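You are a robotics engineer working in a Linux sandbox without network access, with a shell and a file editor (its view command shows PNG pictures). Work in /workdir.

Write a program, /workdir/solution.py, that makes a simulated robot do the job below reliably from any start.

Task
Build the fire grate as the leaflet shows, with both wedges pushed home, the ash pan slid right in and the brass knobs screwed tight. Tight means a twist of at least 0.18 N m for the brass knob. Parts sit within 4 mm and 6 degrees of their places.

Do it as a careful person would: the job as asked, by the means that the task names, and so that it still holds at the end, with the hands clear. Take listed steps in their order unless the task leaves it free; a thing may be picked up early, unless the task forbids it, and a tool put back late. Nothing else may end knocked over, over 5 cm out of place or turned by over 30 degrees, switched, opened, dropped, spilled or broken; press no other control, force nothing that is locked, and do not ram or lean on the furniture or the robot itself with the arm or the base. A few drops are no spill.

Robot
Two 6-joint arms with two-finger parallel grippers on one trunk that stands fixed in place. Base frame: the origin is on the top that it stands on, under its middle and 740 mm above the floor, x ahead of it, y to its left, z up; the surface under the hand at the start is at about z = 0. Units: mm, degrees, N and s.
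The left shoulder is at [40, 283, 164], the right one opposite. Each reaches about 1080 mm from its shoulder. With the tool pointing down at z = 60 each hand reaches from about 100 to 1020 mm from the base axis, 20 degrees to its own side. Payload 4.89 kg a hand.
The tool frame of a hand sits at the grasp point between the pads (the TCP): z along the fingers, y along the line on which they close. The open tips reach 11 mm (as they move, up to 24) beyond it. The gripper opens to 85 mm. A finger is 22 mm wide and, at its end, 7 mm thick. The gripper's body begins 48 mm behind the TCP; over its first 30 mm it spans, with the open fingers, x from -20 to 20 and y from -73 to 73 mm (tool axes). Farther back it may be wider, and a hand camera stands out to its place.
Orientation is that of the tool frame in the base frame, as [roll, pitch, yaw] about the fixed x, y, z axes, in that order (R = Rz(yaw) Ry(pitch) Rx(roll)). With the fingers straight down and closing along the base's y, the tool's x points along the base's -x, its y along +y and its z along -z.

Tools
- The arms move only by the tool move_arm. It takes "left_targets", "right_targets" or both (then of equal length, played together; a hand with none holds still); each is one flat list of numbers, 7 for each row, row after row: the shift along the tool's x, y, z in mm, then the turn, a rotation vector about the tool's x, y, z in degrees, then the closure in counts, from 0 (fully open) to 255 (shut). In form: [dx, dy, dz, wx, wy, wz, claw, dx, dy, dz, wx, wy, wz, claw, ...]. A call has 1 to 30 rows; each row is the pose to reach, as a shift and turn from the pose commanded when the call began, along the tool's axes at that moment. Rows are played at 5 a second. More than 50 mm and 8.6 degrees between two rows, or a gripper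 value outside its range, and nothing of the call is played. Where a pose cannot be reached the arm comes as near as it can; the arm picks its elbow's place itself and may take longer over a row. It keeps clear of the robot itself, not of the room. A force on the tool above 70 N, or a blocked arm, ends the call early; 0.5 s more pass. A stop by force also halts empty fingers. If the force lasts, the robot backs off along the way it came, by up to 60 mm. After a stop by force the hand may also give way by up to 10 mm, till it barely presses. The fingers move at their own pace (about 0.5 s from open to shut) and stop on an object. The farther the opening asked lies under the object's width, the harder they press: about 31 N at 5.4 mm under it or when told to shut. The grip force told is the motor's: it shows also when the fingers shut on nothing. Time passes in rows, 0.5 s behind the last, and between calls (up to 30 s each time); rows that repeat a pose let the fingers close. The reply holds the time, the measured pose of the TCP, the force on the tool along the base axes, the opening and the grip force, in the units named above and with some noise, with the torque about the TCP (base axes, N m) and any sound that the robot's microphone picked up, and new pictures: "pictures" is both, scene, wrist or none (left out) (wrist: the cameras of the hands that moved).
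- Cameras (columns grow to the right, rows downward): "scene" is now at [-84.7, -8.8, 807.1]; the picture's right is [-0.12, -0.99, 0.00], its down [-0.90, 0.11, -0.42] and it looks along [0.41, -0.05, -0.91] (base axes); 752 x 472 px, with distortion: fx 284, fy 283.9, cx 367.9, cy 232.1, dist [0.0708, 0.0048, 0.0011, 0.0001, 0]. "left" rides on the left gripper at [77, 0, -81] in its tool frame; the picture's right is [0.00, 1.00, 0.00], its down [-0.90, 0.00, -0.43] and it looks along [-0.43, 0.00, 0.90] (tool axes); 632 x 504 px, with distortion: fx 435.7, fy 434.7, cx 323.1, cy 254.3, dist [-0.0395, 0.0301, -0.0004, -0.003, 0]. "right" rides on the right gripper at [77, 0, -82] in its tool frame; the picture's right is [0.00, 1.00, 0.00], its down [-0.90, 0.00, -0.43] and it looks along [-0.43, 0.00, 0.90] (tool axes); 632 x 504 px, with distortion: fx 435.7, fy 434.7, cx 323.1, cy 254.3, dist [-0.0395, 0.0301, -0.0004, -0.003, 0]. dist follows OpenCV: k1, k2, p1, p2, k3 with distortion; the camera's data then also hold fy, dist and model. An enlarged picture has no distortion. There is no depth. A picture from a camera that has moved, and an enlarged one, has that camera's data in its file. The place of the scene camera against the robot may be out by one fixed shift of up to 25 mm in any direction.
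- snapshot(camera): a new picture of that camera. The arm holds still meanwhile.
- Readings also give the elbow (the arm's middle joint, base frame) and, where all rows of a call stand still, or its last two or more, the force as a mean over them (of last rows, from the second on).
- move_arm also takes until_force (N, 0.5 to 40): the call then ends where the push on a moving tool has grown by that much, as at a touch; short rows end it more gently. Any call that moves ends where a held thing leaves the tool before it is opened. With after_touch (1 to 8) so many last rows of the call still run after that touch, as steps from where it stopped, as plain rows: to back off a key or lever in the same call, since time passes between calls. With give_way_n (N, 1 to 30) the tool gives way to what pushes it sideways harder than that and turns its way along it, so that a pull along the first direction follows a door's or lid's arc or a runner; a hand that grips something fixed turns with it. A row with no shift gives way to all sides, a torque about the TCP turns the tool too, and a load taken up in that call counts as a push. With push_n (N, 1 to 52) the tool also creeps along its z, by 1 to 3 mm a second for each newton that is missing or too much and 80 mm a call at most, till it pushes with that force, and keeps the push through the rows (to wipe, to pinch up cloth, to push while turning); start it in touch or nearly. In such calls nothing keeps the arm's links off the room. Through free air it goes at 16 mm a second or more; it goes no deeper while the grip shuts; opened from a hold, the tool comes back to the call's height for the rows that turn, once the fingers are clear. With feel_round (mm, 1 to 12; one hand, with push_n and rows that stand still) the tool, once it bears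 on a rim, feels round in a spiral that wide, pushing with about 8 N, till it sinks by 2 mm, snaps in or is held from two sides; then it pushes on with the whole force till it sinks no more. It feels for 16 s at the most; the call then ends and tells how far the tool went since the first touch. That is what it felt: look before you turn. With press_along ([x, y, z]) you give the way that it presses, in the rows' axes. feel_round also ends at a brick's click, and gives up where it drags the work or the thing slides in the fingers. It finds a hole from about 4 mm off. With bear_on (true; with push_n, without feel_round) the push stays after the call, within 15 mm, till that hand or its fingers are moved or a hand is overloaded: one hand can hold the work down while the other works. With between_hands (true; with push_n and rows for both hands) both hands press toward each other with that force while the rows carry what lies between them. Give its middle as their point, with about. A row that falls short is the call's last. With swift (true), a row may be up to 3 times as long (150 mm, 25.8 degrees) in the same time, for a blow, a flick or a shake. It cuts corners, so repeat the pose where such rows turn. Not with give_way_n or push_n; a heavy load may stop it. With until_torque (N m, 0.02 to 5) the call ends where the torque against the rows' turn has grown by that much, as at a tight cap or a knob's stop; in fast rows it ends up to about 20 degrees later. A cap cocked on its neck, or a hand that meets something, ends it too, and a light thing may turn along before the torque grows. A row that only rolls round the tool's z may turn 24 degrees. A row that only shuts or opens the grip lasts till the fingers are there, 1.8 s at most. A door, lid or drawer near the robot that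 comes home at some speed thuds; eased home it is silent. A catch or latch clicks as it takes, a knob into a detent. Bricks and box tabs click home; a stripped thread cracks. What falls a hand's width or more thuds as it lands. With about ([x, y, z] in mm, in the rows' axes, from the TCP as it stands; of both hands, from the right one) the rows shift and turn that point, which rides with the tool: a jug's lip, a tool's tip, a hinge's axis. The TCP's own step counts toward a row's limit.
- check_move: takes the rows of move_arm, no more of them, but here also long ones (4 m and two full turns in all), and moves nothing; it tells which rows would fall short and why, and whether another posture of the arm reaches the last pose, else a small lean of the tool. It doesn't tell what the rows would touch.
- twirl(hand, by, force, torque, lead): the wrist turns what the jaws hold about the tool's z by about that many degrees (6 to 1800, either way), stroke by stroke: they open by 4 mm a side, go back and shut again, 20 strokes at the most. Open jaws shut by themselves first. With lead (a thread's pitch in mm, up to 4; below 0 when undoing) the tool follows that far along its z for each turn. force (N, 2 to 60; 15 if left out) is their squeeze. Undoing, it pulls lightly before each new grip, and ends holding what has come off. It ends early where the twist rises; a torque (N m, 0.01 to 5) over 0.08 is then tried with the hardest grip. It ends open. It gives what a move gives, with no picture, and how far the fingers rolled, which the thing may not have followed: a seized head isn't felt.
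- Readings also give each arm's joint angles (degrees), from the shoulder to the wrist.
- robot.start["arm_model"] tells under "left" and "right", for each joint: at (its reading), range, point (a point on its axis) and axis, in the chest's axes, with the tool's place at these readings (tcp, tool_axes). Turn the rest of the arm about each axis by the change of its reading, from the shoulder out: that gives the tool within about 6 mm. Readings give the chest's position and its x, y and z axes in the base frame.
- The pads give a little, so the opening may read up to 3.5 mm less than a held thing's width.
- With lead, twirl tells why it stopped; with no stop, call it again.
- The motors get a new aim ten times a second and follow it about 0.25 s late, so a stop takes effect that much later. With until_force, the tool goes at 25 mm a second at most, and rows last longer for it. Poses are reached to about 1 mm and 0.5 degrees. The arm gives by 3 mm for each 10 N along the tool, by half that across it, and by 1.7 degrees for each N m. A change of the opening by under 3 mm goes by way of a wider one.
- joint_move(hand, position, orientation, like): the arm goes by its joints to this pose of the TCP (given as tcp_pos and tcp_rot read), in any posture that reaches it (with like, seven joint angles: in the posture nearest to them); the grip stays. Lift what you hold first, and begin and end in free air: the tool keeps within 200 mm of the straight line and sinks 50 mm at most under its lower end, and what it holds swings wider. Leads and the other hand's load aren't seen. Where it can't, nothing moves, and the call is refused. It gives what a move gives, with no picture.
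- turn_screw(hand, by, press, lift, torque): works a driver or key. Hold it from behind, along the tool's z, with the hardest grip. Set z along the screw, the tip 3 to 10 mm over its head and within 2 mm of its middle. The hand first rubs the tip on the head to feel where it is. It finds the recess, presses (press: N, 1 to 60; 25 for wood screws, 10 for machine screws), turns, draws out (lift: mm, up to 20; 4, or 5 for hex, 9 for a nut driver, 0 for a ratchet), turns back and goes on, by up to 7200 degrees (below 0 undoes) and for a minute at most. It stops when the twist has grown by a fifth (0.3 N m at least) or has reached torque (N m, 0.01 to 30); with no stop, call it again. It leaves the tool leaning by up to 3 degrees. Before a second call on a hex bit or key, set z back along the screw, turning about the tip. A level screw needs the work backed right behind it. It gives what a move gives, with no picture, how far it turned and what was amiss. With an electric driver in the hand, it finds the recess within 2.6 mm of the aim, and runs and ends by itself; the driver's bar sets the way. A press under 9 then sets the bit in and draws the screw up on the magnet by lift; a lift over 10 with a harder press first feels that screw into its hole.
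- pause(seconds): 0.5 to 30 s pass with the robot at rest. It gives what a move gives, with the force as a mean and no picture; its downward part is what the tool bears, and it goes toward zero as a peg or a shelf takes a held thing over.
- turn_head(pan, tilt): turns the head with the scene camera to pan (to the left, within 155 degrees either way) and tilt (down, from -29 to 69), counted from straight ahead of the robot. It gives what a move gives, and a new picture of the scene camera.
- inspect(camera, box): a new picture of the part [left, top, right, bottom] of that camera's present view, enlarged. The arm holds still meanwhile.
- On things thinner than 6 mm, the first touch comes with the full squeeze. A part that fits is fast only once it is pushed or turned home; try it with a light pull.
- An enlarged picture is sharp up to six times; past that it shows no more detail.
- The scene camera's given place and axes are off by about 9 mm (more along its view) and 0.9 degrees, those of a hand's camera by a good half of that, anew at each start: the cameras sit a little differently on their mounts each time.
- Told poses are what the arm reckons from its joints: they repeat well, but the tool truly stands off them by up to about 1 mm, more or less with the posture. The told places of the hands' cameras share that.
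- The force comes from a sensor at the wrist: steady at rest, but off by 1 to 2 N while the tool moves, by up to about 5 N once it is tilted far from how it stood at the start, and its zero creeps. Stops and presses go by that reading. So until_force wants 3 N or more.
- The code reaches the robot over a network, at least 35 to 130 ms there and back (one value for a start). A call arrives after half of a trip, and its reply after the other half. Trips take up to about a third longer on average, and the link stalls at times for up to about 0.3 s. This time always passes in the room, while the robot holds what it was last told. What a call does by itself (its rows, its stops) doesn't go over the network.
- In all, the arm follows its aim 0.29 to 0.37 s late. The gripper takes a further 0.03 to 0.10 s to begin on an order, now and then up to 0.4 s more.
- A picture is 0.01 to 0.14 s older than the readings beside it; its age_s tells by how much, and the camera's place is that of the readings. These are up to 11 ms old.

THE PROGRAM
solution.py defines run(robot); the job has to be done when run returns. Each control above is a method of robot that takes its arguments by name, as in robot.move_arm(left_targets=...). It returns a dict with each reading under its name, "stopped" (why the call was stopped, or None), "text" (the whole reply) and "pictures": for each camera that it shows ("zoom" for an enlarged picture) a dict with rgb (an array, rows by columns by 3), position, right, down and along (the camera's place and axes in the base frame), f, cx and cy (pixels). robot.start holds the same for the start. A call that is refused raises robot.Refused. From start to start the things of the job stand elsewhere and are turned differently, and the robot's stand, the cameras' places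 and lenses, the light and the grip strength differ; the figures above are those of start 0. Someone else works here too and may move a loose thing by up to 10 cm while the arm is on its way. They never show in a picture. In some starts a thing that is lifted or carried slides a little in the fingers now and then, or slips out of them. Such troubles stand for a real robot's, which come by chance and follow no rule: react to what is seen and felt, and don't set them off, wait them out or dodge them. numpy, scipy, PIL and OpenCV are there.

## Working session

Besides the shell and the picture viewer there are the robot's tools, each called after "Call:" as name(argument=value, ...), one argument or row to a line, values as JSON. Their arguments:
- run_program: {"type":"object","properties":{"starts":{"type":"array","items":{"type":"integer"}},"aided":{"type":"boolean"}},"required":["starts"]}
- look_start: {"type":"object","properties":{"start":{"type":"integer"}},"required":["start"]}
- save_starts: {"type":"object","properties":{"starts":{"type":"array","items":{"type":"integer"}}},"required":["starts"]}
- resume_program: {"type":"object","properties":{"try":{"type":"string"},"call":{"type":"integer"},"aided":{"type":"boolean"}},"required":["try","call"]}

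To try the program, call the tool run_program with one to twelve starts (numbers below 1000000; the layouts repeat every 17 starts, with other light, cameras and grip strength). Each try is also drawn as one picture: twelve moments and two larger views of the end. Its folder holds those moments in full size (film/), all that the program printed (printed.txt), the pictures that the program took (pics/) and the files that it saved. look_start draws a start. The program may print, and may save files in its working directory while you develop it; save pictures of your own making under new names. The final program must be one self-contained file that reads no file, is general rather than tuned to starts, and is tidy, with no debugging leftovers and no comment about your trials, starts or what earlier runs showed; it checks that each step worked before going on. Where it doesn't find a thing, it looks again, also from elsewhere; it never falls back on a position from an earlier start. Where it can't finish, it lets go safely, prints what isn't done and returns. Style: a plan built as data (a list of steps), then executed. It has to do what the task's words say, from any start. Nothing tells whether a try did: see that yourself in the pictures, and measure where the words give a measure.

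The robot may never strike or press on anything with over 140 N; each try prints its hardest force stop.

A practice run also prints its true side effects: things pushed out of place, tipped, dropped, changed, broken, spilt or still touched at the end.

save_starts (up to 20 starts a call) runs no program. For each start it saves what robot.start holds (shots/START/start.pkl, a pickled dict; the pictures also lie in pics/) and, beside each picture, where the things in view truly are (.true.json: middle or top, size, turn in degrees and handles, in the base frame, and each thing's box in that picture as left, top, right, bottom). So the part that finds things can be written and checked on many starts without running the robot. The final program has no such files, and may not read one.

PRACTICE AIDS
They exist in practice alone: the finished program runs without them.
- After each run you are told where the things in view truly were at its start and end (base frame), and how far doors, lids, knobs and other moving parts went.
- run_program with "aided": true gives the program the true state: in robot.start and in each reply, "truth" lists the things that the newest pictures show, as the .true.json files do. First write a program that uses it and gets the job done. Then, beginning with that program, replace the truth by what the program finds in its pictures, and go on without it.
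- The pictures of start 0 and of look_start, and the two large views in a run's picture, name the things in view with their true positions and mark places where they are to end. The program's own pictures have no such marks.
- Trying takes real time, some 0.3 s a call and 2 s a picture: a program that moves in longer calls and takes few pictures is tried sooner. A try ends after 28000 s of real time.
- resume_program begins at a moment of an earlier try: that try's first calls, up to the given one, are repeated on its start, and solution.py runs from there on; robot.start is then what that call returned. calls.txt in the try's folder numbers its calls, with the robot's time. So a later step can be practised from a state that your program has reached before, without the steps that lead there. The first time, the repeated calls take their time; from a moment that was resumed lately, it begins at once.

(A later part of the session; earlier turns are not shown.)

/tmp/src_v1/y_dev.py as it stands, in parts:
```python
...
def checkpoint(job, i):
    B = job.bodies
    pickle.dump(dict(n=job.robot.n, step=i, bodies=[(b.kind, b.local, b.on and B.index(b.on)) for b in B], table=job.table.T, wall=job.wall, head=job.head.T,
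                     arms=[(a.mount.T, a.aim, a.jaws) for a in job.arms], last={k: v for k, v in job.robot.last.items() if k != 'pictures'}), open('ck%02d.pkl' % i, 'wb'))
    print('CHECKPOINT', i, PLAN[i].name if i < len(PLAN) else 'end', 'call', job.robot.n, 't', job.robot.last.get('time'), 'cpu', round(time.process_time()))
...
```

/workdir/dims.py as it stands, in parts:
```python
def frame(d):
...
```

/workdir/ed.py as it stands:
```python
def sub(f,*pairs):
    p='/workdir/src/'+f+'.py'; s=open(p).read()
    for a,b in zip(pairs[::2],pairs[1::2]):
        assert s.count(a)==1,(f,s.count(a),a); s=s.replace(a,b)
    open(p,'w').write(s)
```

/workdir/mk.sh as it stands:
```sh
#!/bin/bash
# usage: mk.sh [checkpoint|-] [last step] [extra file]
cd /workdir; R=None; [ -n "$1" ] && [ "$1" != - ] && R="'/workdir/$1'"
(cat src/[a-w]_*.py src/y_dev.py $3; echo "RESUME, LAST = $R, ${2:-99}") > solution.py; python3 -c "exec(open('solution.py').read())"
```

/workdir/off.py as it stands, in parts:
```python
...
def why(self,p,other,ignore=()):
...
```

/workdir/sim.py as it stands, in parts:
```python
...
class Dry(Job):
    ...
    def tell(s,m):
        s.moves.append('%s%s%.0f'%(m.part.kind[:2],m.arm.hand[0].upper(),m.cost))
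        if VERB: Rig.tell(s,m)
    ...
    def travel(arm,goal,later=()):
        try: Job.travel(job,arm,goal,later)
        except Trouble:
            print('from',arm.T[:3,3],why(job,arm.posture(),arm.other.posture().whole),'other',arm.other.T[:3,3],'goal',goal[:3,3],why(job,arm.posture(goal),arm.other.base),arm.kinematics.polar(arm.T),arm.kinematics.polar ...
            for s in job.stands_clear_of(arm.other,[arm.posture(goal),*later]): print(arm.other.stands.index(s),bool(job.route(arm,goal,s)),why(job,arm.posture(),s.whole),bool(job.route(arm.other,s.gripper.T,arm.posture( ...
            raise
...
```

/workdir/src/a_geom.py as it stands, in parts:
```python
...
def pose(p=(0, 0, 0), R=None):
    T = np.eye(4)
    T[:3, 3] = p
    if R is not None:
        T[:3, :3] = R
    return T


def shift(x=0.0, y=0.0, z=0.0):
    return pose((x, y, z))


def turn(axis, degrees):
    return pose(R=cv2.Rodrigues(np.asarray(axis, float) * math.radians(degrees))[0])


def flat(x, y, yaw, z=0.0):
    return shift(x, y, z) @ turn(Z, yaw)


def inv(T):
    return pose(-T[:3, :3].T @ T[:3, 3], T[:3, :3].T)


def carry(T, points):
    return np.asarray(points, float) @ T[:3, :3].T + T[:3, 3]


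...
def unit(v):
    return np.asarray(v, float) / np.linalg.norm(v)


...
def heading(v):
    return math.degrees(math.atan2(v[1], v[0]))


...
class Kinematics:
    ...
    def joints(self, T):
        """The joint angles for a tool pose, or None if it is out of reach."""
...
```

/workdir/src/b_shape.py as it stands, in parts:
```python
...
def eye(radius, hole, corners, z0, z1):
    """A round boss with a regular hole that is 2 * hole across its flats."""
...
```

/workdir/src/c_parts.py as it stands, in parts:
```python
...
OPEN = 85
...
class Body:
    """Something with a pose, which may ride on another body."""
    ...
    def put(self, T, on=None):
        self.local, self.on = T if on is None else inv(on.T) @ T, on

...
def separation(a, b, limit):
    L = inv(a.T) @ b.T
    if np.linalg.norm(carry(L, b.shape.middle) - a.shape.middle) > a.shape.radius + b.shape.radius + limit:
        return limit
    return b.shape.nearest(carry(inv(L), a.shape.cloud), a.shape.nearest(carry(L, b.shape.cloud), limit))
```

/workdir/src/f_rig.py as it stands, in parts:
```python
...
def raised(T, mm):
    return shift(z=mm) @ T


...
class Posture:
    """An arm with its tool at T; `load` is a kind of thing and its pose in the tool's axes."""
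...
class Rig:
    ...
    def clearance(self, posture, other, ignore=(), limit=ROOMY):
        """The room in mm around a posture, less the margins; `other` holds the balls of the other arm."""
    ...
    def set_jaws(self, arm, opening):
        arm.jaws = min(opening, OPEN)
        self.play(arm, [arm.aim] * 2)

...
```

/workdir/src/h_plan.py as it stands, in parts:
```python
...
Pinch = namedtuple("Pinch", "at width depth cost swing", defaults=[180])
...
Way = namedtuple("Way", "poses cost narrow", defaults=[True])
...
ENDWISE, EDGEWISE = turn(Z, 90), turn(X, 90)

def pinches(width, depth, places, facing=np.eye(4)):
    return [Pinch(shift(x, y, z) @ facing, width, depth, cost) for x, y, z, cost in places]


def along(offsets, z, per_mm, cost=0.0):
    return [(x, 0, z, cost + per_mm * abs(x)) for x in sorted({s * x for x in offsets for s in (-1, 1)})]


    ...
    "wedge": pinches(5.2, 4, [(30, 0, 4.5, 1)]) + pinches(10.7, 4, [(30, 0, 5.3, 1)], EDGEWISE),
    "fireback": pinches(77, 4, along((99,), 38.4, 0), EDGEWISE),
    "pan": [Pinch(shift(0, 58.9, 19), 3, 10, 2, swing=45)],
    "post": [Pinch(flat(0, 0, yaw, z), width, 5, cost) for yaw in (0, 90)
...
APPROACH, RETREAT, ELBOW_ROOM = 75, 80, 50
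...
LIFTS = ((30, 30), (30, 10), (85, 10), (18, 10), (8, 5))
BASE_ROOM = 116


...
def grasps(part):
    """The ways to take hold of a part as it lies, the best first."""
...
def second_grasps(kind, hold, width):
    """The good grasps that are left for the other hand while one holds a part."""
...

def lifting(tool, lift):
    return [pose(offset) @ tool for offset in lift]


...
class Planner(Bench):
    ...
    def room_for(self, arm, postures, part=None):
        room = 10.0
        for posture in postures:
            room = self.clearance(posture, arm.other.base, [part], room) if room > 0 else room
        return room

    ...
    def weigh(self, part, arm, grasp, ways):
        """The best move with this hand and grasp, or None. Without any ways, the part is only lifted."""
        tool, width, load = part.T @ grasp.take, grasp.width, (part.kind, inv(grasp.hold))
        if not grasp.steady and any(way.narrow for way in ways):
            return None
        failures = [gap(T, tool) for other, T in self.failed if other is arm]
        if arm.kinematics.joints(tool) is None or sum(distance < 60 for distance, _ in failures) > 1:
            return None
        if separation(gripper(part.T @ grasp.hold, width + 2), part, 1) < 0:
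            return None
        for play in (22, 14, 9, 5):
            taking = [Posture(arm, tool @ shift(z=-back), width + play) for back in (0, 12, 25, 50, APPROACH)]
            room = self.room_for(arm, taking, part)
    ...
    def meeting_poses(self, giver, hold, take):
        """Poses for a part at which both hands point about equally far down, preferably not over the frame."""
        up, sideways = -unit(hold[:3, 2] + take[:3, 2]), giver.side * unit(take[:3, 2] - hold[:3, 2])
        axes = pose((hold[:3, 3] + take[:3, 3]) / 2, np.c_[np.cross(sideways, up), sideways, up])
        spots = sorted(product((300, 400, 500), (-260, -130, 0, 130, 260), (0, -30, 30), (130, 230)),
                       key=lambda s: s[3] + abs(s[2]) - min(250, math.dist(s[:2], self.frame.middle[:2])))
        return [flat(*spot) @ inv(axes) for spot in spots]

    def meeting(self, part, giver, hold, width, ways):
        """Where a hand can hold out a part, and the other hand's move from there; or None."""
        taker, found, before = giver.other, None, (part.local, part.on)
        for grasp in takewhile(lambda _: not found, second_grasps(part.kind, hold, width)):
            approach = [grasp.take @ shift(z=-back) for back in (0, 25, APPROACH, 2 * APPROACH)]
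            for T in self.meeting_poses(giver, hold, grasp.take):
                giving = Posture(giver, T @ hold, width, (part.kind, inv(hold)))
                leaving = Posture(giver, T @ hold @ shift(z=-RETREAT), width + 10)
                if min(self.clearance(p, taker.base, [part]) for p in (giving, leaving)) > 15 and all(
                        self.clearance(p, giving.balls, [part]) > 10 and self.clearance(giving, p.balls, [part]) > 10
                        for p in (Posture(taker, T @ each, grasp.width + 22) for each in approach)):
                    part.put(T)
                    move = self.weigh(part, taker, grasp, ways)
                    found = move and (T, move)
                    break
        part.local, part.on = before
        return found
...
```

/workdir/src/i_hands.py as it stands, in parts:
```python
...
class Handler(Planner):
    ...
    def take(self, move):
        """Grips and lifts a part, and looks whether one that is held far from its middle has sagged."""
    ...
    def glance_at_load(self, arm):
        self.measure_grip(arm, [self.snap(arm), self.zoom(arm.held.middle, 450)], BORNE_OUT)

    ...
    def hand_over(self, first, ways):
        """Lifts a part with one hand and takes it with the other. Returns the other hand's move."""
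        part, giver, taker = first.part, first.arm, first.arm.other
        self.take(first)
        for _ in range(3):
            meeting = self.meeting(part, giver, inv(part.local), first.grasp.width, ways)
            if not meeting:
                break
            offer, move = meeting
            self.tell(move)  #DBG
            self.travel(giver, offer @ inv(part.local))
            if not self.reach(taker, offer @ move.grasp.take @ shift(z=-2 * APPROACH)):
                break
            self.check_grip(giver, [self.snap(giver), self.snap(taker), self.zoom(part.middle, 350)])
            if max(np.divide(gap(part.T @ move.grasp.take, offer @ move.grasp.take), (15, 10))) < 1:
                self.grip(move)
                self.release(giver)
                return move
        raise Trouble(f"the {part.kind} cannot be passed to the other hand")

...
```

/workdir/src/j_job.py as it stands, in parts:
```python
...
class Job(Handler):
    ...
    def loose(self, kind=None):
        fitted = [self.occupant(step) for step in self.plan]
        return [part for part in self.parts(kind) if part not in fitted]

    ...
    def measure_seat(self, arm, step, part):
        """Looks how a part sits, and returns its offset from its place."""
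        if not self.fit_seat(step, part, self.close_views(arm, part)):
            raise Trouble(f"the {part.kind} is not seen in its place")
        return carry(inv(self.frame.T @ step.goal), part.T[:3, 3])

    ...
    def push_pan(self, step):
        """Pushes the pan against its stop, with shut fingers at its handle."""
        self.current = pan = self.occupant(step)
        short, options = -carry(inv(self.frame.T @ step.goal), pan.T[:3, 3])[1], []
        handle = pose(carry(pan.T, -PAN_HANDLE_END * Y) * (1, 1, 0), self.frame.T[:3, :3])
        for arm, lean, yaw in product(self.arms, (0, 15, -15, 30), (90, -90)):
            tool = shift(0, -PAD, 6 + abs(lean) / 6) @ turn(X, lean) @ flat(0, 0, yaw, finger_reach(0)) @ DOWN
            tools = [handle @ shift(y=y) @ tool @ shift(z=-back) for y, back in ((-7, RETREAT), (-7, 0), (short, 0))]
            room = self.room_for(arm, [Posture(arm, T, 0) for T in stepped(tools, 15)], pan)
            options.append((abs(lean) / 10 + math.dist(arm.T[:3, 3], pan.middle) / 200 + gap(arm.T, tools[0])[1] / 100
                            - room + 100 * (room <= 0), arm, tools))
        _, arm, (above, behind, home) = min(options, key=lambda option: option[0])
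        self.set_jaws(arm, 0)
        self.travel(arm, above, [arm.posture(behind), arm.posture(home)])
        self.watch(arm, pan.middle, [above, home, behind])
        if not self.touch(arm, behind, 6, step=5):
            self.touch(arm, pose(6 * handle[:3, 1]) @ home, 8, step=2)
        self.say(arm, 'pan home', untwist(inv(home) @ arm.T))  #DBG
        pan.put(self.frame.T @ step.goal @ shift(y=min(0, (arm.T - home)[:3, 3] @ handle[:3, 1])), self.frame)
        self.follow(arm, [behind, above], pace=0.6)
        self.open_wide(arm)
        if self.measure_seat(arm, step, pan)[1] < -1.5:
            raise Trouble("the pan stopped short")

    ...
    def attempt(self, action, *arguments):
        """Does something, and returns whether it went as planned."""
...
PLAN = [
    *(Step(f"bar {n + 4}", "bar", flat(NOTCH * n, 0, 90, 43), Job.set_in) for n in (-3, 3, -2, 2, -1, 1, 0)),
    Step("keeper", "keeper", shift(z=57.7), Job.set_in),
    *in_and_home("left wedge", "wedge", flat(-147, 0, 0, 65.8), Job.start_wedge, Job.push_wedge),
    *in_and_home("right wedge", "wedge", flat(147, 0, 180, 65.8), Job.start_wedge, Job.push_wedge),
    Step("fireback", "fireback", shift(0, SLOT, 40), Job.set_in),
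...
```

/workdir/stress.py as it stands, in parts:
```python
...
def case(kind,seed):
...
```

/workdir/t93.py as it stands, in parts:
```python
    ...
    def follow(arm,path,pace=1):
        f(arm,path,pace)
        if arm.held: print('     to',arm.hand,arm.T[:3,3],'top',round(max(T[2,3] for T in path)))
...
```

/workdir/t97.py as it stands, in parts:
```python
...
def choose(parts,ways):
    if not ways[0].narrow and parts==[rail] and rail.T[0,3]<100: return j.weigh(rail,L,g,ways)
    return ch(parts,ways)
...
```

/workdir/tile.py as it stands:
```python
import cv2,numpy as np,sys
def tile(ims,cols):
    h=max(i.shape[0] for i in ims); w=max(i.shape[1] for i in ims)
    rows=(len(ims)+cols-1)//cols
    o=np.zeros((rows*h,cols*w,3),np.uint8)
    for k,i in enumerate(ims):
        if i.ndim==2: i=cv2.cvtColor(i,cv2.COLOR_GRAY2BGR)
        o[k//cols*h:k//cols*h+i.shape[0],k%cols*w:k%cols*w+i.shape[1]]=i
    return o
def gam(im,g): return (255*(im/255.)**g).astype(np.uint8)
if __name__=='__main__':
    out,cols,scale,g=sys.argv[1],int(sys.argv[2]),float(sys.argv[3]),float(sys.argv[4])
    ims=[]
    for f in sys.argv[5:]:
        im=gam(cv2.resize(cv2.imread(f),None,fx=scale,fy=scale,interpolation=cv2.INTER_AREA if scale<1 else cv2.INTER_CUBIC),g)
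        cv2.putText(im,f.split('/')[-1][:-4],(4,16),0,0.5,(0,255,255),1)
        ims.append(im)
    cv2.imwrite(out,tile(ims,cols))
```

```bash
cd /workdir && cat src/x9.py stress.py | cut -c1-220; cat > t101.py <<'E'
from ed import sub
sub('h_plan','''def pinches(width, depth, places, facing=np.eye(4)):
    return [Pinch(shift(x, y, z) @ facing, width, depth, cost) for x, y, z, cost in places]
''','''def pinches(width, depth, places, facing=np.eye(4), swing=180):
    return [Pinch(shift(x, y, z) @ facing, width, depth, cost, swing) for x, y, z, cost in places]
''',
'''    "fireback": pinches(77, 4, along((99,), 38.4, 0), EDGEWISE),
''','''    "fireback": (pinches(5, 10, along((0, 40), 18, 0.03, 1))
                 + [p for face in (90, -90) for p in pinches(79.4, 8, along((93,), 39.7, 0), turn(X, face), swing=0)]),
''',
'''def lifting(tool, lift):
''','''def by_the_edges(part, hold):
    """Whether the fingers span one end of the fireback, by which they can raise that end but not carry it."""
    return part.kind == "fireback" and abs(hold[1, 2]) > 0.5


def lifting(tool, lift):
''',
'''        if not grasp.steady and any(way.narrow for way in ways):
''','''        if not grasp.steady and any(way.narrow or by_the_edges(part, grasp.hold) for way in ways):
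''',
'''        return [flat(*spot) @ inv(axes) for spot in spots]

    def meeting(self, part, giver, hold, width, ways):
        """Where a hand can hold out a part, and the other hand's move from there; or None."""
        taker, found, before = giver.other, None, (part.local, part.on)
        for grasp in takewhile(lambda _: not found, second_grasps(part.kind, hold, width)):
            approach = [grasp.take @ shift(z=-back) for back in (0, 25, APPROACH, 2 * APPROACH)]
            for T in self.meeting_poses(giver, hold, grasp.take):
                giving = Posture(giver, T @ hold, width, (part.kind, inv(hold)))
                leaving = Posture(giver, T @ hold @ shift(z=-RETREAT), width + 10)
                if min(self.clearance(p, taker.base, [part]) for p in (giving, leaving)) > 15 and all(
                        self.clearance(p, giving.balls, [part]) > 10 and self.clearance(giving, p.balls, [part]) > 10
                        for p in (Posture(taker, T @ each, grasp.width + 22) for each in approach)):
                    part.put(T)
                    move = self.weigh(part, taker, grasp, ways)
                    found = move and (T, move)
                    break
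''','''        return [[flat(*spot) @ inv(axes)] for spot in spots]

    def rearing_ways(self, part, arm, hold):
        """Ways to rear a lying plate up on its far end, which stays down, and then to swing it round on that end."""
        end, plate, rising, ways = np.sign(hold[0, 3]) * X, Body(part.kind, part.T), [part.T], []
        foot = part.shape.middle - part.shape.half * end

        def turned(T, axis, degrees):
            return pose(carry(T, foot)) @ turn(axis, degrees) @ pose(-carry(T, foot)) @ T

        def air(T):
            return min(separation(Body(part.kind, T), body, 20) for body in self.bodies if body is not part)

        while rising[-1][2, :3] @ end < math.sin(math.radians(REARED)):
            plate.put(turned(plate.T, unit(np.cross(plate.T[:3, :3] @ end, Z)), 4))
            plate.put(raised(plate.T, -max(0, min(plate.lowest, air(plate.T)))))
            rising.append(plate.T)
        if self.room_for(arm, [Posture(arm, T @ hold, OPEN) for T in rising], part) <= 0:
            return []
        for step in (10, -10):
            swing = list(takewhile(lambda T: min(air(T) + 2, self.room_for(arm, [Posture(arm, T @ hold, OPEN)], part)) > 0,
                                   (turned(plate.T, Z, step * n) for n in range(1, 19))))
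            ways += [rising + swing[:count] for count in range(3, len(swing) + 1, 3)]
        return sorted([rising, *ways], key=len)

    def meeting(self, part, giver, hold, width, ways):
        """The way to where a hand can hold out a part, and the other hand's move from there; or None."""
        taker, found, before, reared = giver.other, None, (part.local, part.on), by_the_edges(part, hold)
        offers = reared and self.rearing_ways(part, giver, hold)
        for grasp in takewhile(lambda _: not found, second_grasps(part.kind, hold, width)):
            approach = [grasp.take @ shift(z=-back) for back in (0, 25, APPROACH, 2 * APPROACH)]
            for offer in offers if reared else self.meeting_poses(giver, hold, grasp.take):
                T = offer[-1]
                giving = Posture(giver, T @ hold, width, None if reared else (part.kind, inv(hold)))
                leaving = Posture(giver, T @ hold @ shift(z=-RETREAT), width + 10)
                if min(self.clearance(p, taker.base, [part]) for p in (giving, leaving)) > 15 and all(
                        self.clearance(p, giving.balls, [part]) > 10 and self.clearance(giving, p.balls, [part]) > 10
                        for p in (Posture(taker, T @ each, grasp.width + 22) for each in approach)):
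                    part.put(T)
                    move = self.weigh(part, taker, grasp, ways)
                    found = move and (offer, move)
                    if found or not reared:
                        break
''',
'BASE_ROOM = 116\n','BASE_ROOM, REARED = 116, 55\n')
sub('i_hands','''        self.take(first)
        for _ in range(3):
''','''        reared = by_the_edges(part, first.grasp.hold)
        self.take(first._replace(lift=[Z]) if reared else first)
        for _ in range(3):
''','''            offer, move = meeting
            self.tell(move)  #DBG
            self.travel(giver, offer @ inv(part.local))
''','''            (*rising, offer), move = meeting
            self.tell(move)  #DBG
            if reared:
                self.follow(giver, [T @ inv(part.local) for T in (*rising, offer)], pace=0.4)
                self.say(giver, 'reared', len(rising))  #DBG
            else:
                self.travel(giver, offer @ inv(part.local))
''')
sub('j_job','''        if self.measure_seat(arm, step, pan)[1] < -1.5:''','''        if self.measure_seat(arm, step, pan)[1] < -2.5:''')
E
python3 t101.py
```

```text
DROPS = {}
def experiment(job):
    """Dev only: opens the fingers part-way through the first carry of chosen steps."""
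    follow = Job.follow; rng = np.random.default_rng(job.robot.n)
    def dropping(self, arm, path, pace=1.0):
        name = self.undone()[0].name if self.undone() else ''
        if arm.held and len(path) > 20 and DROPS.get(name):
            share = DROPS.pop(name); d = np.cumsum([0] + [gap(A, B)[0] for A, B in zip(path, path[1:])])
            follow(self, arm, path[:max(2, int(np.searchsorted(d, share * d[-1])))])
            self.set_jaws(arm, float(arm.opening) + 5); self.set_jaws(arm, 0)
            raise Trouble('DEV drop at %s' % arm.held.middle)
        return follow(self, arm, path, pace)
    Job.follow = dropping
"""python3 stress.py seed n kind... : dry recoveries from random resting poses near where the part was"""
from sim import *
RUNS=['010_start%d'%i for i in (1,2,3,5,10,12)]+['015_start%d'%i for i in (4,14)]+['017_start%d'%i for i in (0,6,8,13)]
RUNS+=[os.path.basename(os.path.dirname(f)) for s in (7,9,11,15,16) for f in sorted(glob.glob(f'runs/*_start{s}/ck00.pkl'))[-1:]]
REST={'knob':lambda r:turn(X,r.uniform(77,180)),'post':lambda r:turn(Y,r.choice([84,95]))@turn(Z,90*r.integers(4)),'wedge':lambda r:[turn(X,90),turn(X,-90),turn(Y,15)@turn(X,180)][r.integers(3)],
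 'fireback':lambda r:turn(X,r.choice([90,-90])),'bar':lambda r:turn(X,r.choice([90,-90,0])),'keeper':lambda r:np.eye(4),'pan':lambda r:np.eye(4),'plain rail':lambda r:np.eye(4),'twisted rail':lambda r:np.eye(4)}
def case(kind,seed):
    r=np.random.default_rng(seed); run=RUNS[seed%12 if seed<1000 else seed%len(RUNS)]; i=r.choice([i for i,s in enumerate(PLAN) if s.kind==kind and not s.finishing][-2:])
    job=upto(run,i); parts=job.loose(kind); p=parts[0]
    for o in parts[1:]: job.bodies.remove(o)
    c=p.middle
    while True:
        m=c+(job.frame.middle-c)*r.uniform(0,.5)+r.normal(size=3)*50
        p.put(flat(*m[:2],r.uniform(0,360))@REST[kind](r)@pose(-p.shape.middle)); p.put(raised(p.T,-p.lowest)); C=carry(p.T,p.shape.cloud)
        if all(separation(p,b,3)>1 for b in job.bodies if b is not p) and np.any(np.abs(carry(inv(job.frame.T),p.middle)[:2])>(135,100)) and np.all(np.abs(carry(inv(job.table.T),C)[:,:2])<(400,600)) and cdist(C[:,:2],[(6
    return job,i,'%s %d %s %s up %s'%(kind,seed,run[9:],p.middle[:2].round(),p.T[2,:3])
if __name__=='__main__':
    A=[a for a in sys.argv[1:] if a!='-v']
    for kind in A[2:]:
        for seed in range(int(A[0]),int(A[0])+int(A[1])):
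            job,i,name=case(kind,seed); go(name,spy(job) if VERB else job,i,i+1)
```

```bash
cd /workdir && (OMP_NUM_THREADS=1 timeout 500 python3 stress.py 1000 10 fireback > v/s1.txt 2>&1 & OMP_NUM_THREADS=1 timeout 500 python3 stress.py 1010 10 fireback > v/s2.txt 2>&1; wait); cat v/s1.txt v/s2.txt | grep -v "from its place" | cut -c1-200
```

```text
fireback 1000 11 [ 633. -493.] up [ 0. -1.  0.] 7s rows 0 FAIL no hand can bring the fireback to its place @lower/fetch
fireback 1001 15 [ 584. -357.] up [0. 1. 0.] 2s rows 0 FAIL no hand can bring the fireback to its place @lower/fetch
fireback 1002 16 [ 346. -189.] up [0. 1. 0.] 12s rows 82 twR3 FAIL no hand can bring the fireback to its place @lower/fetch
fireback 1003 1 [ 319. -242.] up [ 0. -1.  0.] 14s rows 220 knR1 knL1 FAIL no hand can bring the fireback to its place @lower/fetch
fireback 1004 2 [ 613. -322.] up [0. 1. 0.] 1s rows 0 FAIL no hand can bring the fireback to its place @lower/fetch
fireback 1005 3 [ 594. -499.] up [ 0. -1.  0.] 6s rows 0 FAIL no hand can bring the fireback to its place @lower/fetch
fireback 1006 5 [ 275. -213.] up [ 0. -1.  0.] 12s rows 162 plR7 knR1 FAIL no hand can bring the fireback to its place @lower/fetch
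fireback 1007 10 [ 379. -250.] up [0. 1. 0.] 17s rows 421 plR1 knL1 fiL7 fiR3
fireback 1008 12 [ 611. -324.] up [0. 1. 0.] 2s rows 0 FAIL no hand can bring the fireback to its place @lower/fetch
fireback 1009 4 [ 351. -227.] up [ 0. -1.  0.] 23s rows 270 plL4 knR1 knR1 FAIL no hand can bring the fireback to its place @lower/fetch
fireback 1010 14 [ 602. -401.] up [0. 1. 0.] 3s rows 0 FAIL no hand can bring the fireback to its place @lower/fetch
fireback 1011 0 [ 585. -417.] up [ 0. -1.  0.] 4s rows 0 FAIL no hand can bring the fireback to its place @lower/fetch
fireback 1012 6 [ 273. -108.] up [0. 1. 0.] 6s rows 70 knR1 FAIL no hand can bring the fireback to its place @lower/fetch
fireback 1013 8 [ 364. -278.] up [0. 1. 0.] 8s rows 84 knR1 FAIL no hand can bring the fireback to its place @lower/fetch
fireback 1014 13 [ 384. -176.] up [ 0. -1.  0.] 13s rows 176 knL1 knR1 FAIL no hand can bring the fireback to its place @lower/fetch
fireback 1015 7 [ 604. -437.] up [ 0. -1.  0.] 2s rows 0 FAIL no hand can bring the fireback to its place @lower/fetch
fireback 1016 9 [ 324. -247.] up [0. 1. 0.] 19s rows 74 twR5 FAIL no hand can bring the fireback to its place @lower/fetch
fireback 1017 11 [ 439. -238.] up [ 0. -1.  0.] 7s rows 185 knR1 knR1 FAIL no hand can bring the fireback to its place @lower/fetch
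fireback 1018 15 [ 588. -353.] up [ 0. -1.  0.] 1s rows 0 FAIL no hand can bring the fireback to its place @lower/fetch
fireback 1019 16 [ 349. -248.] up [0. 1. 0.] 12s rows 371 knR1 fiL8 fiR3
```

```bash
cd /workdir && grep -n "def why" -A14 off.py | cut -c1-250; cat > t102.py <<'E'
from stress import *
for seed in map(int,sys.argv[1:]):
    j,i,name=case('fireback',seed); p=j.loose('fireback')[0]; print(name,'arch to',round(heading(p.T[:3,2])))
    st=PLAN[i]; ways=[Way([j.frame.T@raised(st.goal@turn(Z,y),h) for h in (64,47,0)],0) for y in (0,180)]
    for g in grasps(p):
        for arm in j.arms:
            m=j.weigh(p,arm,g,[])
            tool=p.T@g.take
            if not m: print('  ',arm.hand,g.hold[0,3].round(),'no:',why(j,Posture(arm,tool,85),arm.other.base) if arm.kinematics.joints(tool) is not None else 'reach'); continue
            W=j.rearing_ways(p,arm,g.hold); S=list(second_grasps('fireback',g.hold,g.width)); C=Counter()
            for s in S:
                for w in W:
                    T=w[-1]; giving=Posture(arm,T@g.hold,80); ps=[Posture(arm.other,T@s.take@shift(z=-b),27) for b in (0,25,75,150)]
                    bad=[q for q in ps if j.clearance(q,giving.balls,[p])<=10]
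                    T0=p.T; p.put(shift(z=3000))
                    C['ok' if not bad else 'reach' if bad[0].q is None else str(why(j,bad[0],giving.balls))[:12]]+=1; p.put(T0)
            print('  ',arm.hand,g.hold[0,3].round(),'ways',len(W),'second',len(S),dict(C),bool(j.meeting(p,arm,g.hold,g.width,ways)))
E
python3 t102.py 1001 1002 1003 1004 1006 | cut -c1-200
```

```text
64:def why(self,p,other,ignore=()):
65-    if p.q is None: return 'reach'
66-    balls,dots,whole=p.balls,np.vstack(p.dots),p.whole; moving=balls[BALL_LINKS>0]; m=np.minimum(p.q-JOINT_LOW,JOINT_HIGH-p.q)
67-    r={'joint%d'%m.argmin():5*(m.min()-2),'wall':self.wall-(whole[6:,1]+whole[6:,3]).max()-LINK_MARGIN,'table':(moving[:,2]-moving[:,3]).min()-LINK_MARGIN,
68-       'wrist':ball_gap(dots,balls[BALL_LINKS<6])-LINK_MARGIN,'own':ball_gap(np.r_[p.dots[0],balls[BALL_LINKS>4]],balls[BALL_LINKS<3])-OWN_ARM_MARGIN,'other':ball_gap(whole,other)-OTHER_ARM_MARGIN}
69-    for i,b in enumerate(self.bodies):
70-        if b not in ignore and b.on not in self.arms:
71-            r[b.kind+str(i)]=min(separation(x,b,30) for x in p.bodies); l=carry(inv(b.T),moving[:,:3])
72-            r['link-'+b.kind+str(i)]=(np.maximum(b.shape.distance(l),np.linalg.norm((np.abs(l-b.shape.middle)-b.shape.half).clip(0),axis=1))-moving[:,3]).min()-THING_MARGIN
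73-    k=min(r,key=r.get); return '%s:%.0f'%(k,r[k])
74-def load_views(d):
75-    V=[]
76-    for png,f,c,clear,T,gs in d:
77-        G=[Body('gripper',g) for g,o in gs]
78-        for g,(_,o) in zip(G,gs): g.shape=gripper_shape(round(o))
fireback 1001 15 [ 584. -357.] up [0. 1. 0.] arch to -34
   left -93.0 no: reach
   right -93.0 ways 0 second 30 {} False
   left -93.0 no: reach
   right -93.0 ways 0 second 30 {} False
   left 93.0 no: link-leaflet1:-25
   right 93.0 no: link-leaflet1:-17
   left 93.0 no: leaflet1:-37
   right 93.0 no: leaflet1:-37
fireback 1002 16 [ 346. -189.] up [0. 1. 0.] arch to 46
   left -93.0 no: post6:-9
   right -93.0 no: post6:-9
   left -93.0 no: post6:-5
   right -93.0 no: post6:-5
   left 93.0 ways 0 second 30 {} False
   right 93.0 ways 5 second 30 {'link-leaflet': 31, 'table:-68': 4, 'reach': 87, 'link-frame2:': 10, 'link-bar12:-': 4, 'table:-78': 2, 'wedge22:7': 2, 'link-bar16:-': 2, 'table:-85': 2, 'table:-124':
   left 93.0 ways 0 second 30 {} False
   right 93.0 ways 5 second 30 {'link-leaflet': 31, 'table:-68': 4, 'reach': 87, 'link-frame2:': 10, 'link-bar12:-': 4, 'table:-78': 2, 'wedge22:7': 2, 'link-bar16:-': 2, 'table:-85': 2, 'table:-124':
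fireback 1003 1 [ 319. -242.] up [ 0. -1.  0.] arch to 167
   left -93.0 ways 4 second 30 {'reach': 59, 'link-mast0:-': 15, 'bar13:-15': 4, 'wrist:-49': 1, 'bar15:-5': 2, 'bar15:-3': 1, 'link-bar17:-': 12, 'wrist:-25': 1, 'wrist:-1': 1, 'wrist:-0': 1, 'table:
   right -93.0 no: joint2:-10
   left -93.0 ways 4 second 30 {'reach': 59, 'link-mast0:-': 15, 'bar13:-15': 4, 'wrist:-49': 1, 'bar15:-5': 2, 'bar15:-3': 1, 'link-bar17:-': 12, 'wrist:-25': 1, 'wrist:-1': 1, 'wrist:-0': 1, 'table:
   right -93.0 no: joint2:-10
   left 93.0 no: wedge22:-10
   right 93.0 no: wedge22:-10
   left 93.0 no: wedge22:-10
   right 93.0 no: wedge22:-10
fireback 1004 2 [ 613. -322.] up [0. 1. 0.] arch to 1
   left -93.0 no: reach
   right -93.0 no: fireback4:2
   left -93.0 no: reach
   right -93.0 no: fireback4:3
   left 93.0 no: link-leaflet1:-23
   right 93.0 no: link-leaflet1:-23
   left 93.0 no: link-leaflet1:-23
   right 93.0 no: link-leaflet1:-23
fireback 1006 5 [ 275. -213.] up [ 0. -1.  0.] arch to -4
   left -93.0 no: plain rail10:-2
   right -93.0 no: plain rail10:-2
   left -93.0 no: plain rail10:-2
   right -93.0 no: plain rail10:-2
   left 93.0 no: plain rail10:-3
   right 93.0 no: reach
   left 93.0 no: plain rail10:-3
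   right 93.0 no: reach
```

```bash
cd /workdir && cat > src/x13.py <<'E'
def experiment(job):
    step = PLAN[12]; job.plan = [step]; rng = np.random.default_rng(int(abs(job.frame.T[0, 3]) * 1000))
    if not RESUME:
        part = job.loose('fireback')[0]
        move = job.choose([part], [Way([job.frame.T @ raised(step.goal, h) for h in (64, 47, 0)], 0), Way([job.frame.T @ raised(step.goal @ turn(Z, 180), h) for h in (64, 47, 0)], 3)]); arm = move.arm
        job.take(move); d = (job.frame.T @ step.goal - part.T)[:3, 3] * (1, 1, 0) * rng.uniform(0, 0.75) ** 2
        job.follow(arm, [pose(d + (rng.normal() * 4, 0, rng.uniform(20, 70))) @ arm.aim @ turn(X, rng.normal() * 3)])
        print('DEV drop at', part.middle, d); job.set_jaws(arm, 12); job.set_jaws(arm, 0)
        job.attempt(job.review, part.middle); job.checkpoint(step, True)
    for part in job.loose('fireback'):
        print('LIES', part.middle, 'long', part.T[:3, 0], 'arch', part.T[:3, 2])
        move = job.choose([part], [])
        if move and by_the_edges(part, move.grasp.hold):
            arm = move.arm; job.take(move._replace(lift=[Z]))
            side = np.sign(move.grasp.hold[0, 3]); foot = carry(part.T, (-105 * side, 0, 35)); p = carry(part.T, (82 * side, 0, 40)); axis = unit(np.cross(p - foot, Z)); T0 = arm.aim
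            for a in range(15, 91, 15):
                q = [foot + carry(turn(axis, b), p - foot) - p - Z * foot[2] * 0.5 * min(1, b / 45) for b in (a - 10, a - 5, a)]
                job.follow(arm, [pose(v * (0.6, 0.6, 1)) @ T0 for v in q], pace=0.2); job.say(arm, 'pivot', a)
            job.follow(arm, [raised(arm.aim, 160)], pace=0.3); job.say(arm, 'hang'); job.glance_at_load(arm)
            job.follow(arm, [shift(-150) @ arm.aim], pace=0.3); job.say(arm, 'slow'); job.follow(arm, [shift(0, 150) @ arm.aim]); job.say(arm, 'fast'); job.glance_at_load(arm)
        else: print('MOVE', move and move.grasp.hold[:3, 2:])
    job.plan = []
E
./mk.sh - 99 src/x13.py
```

```text
(no output)
```

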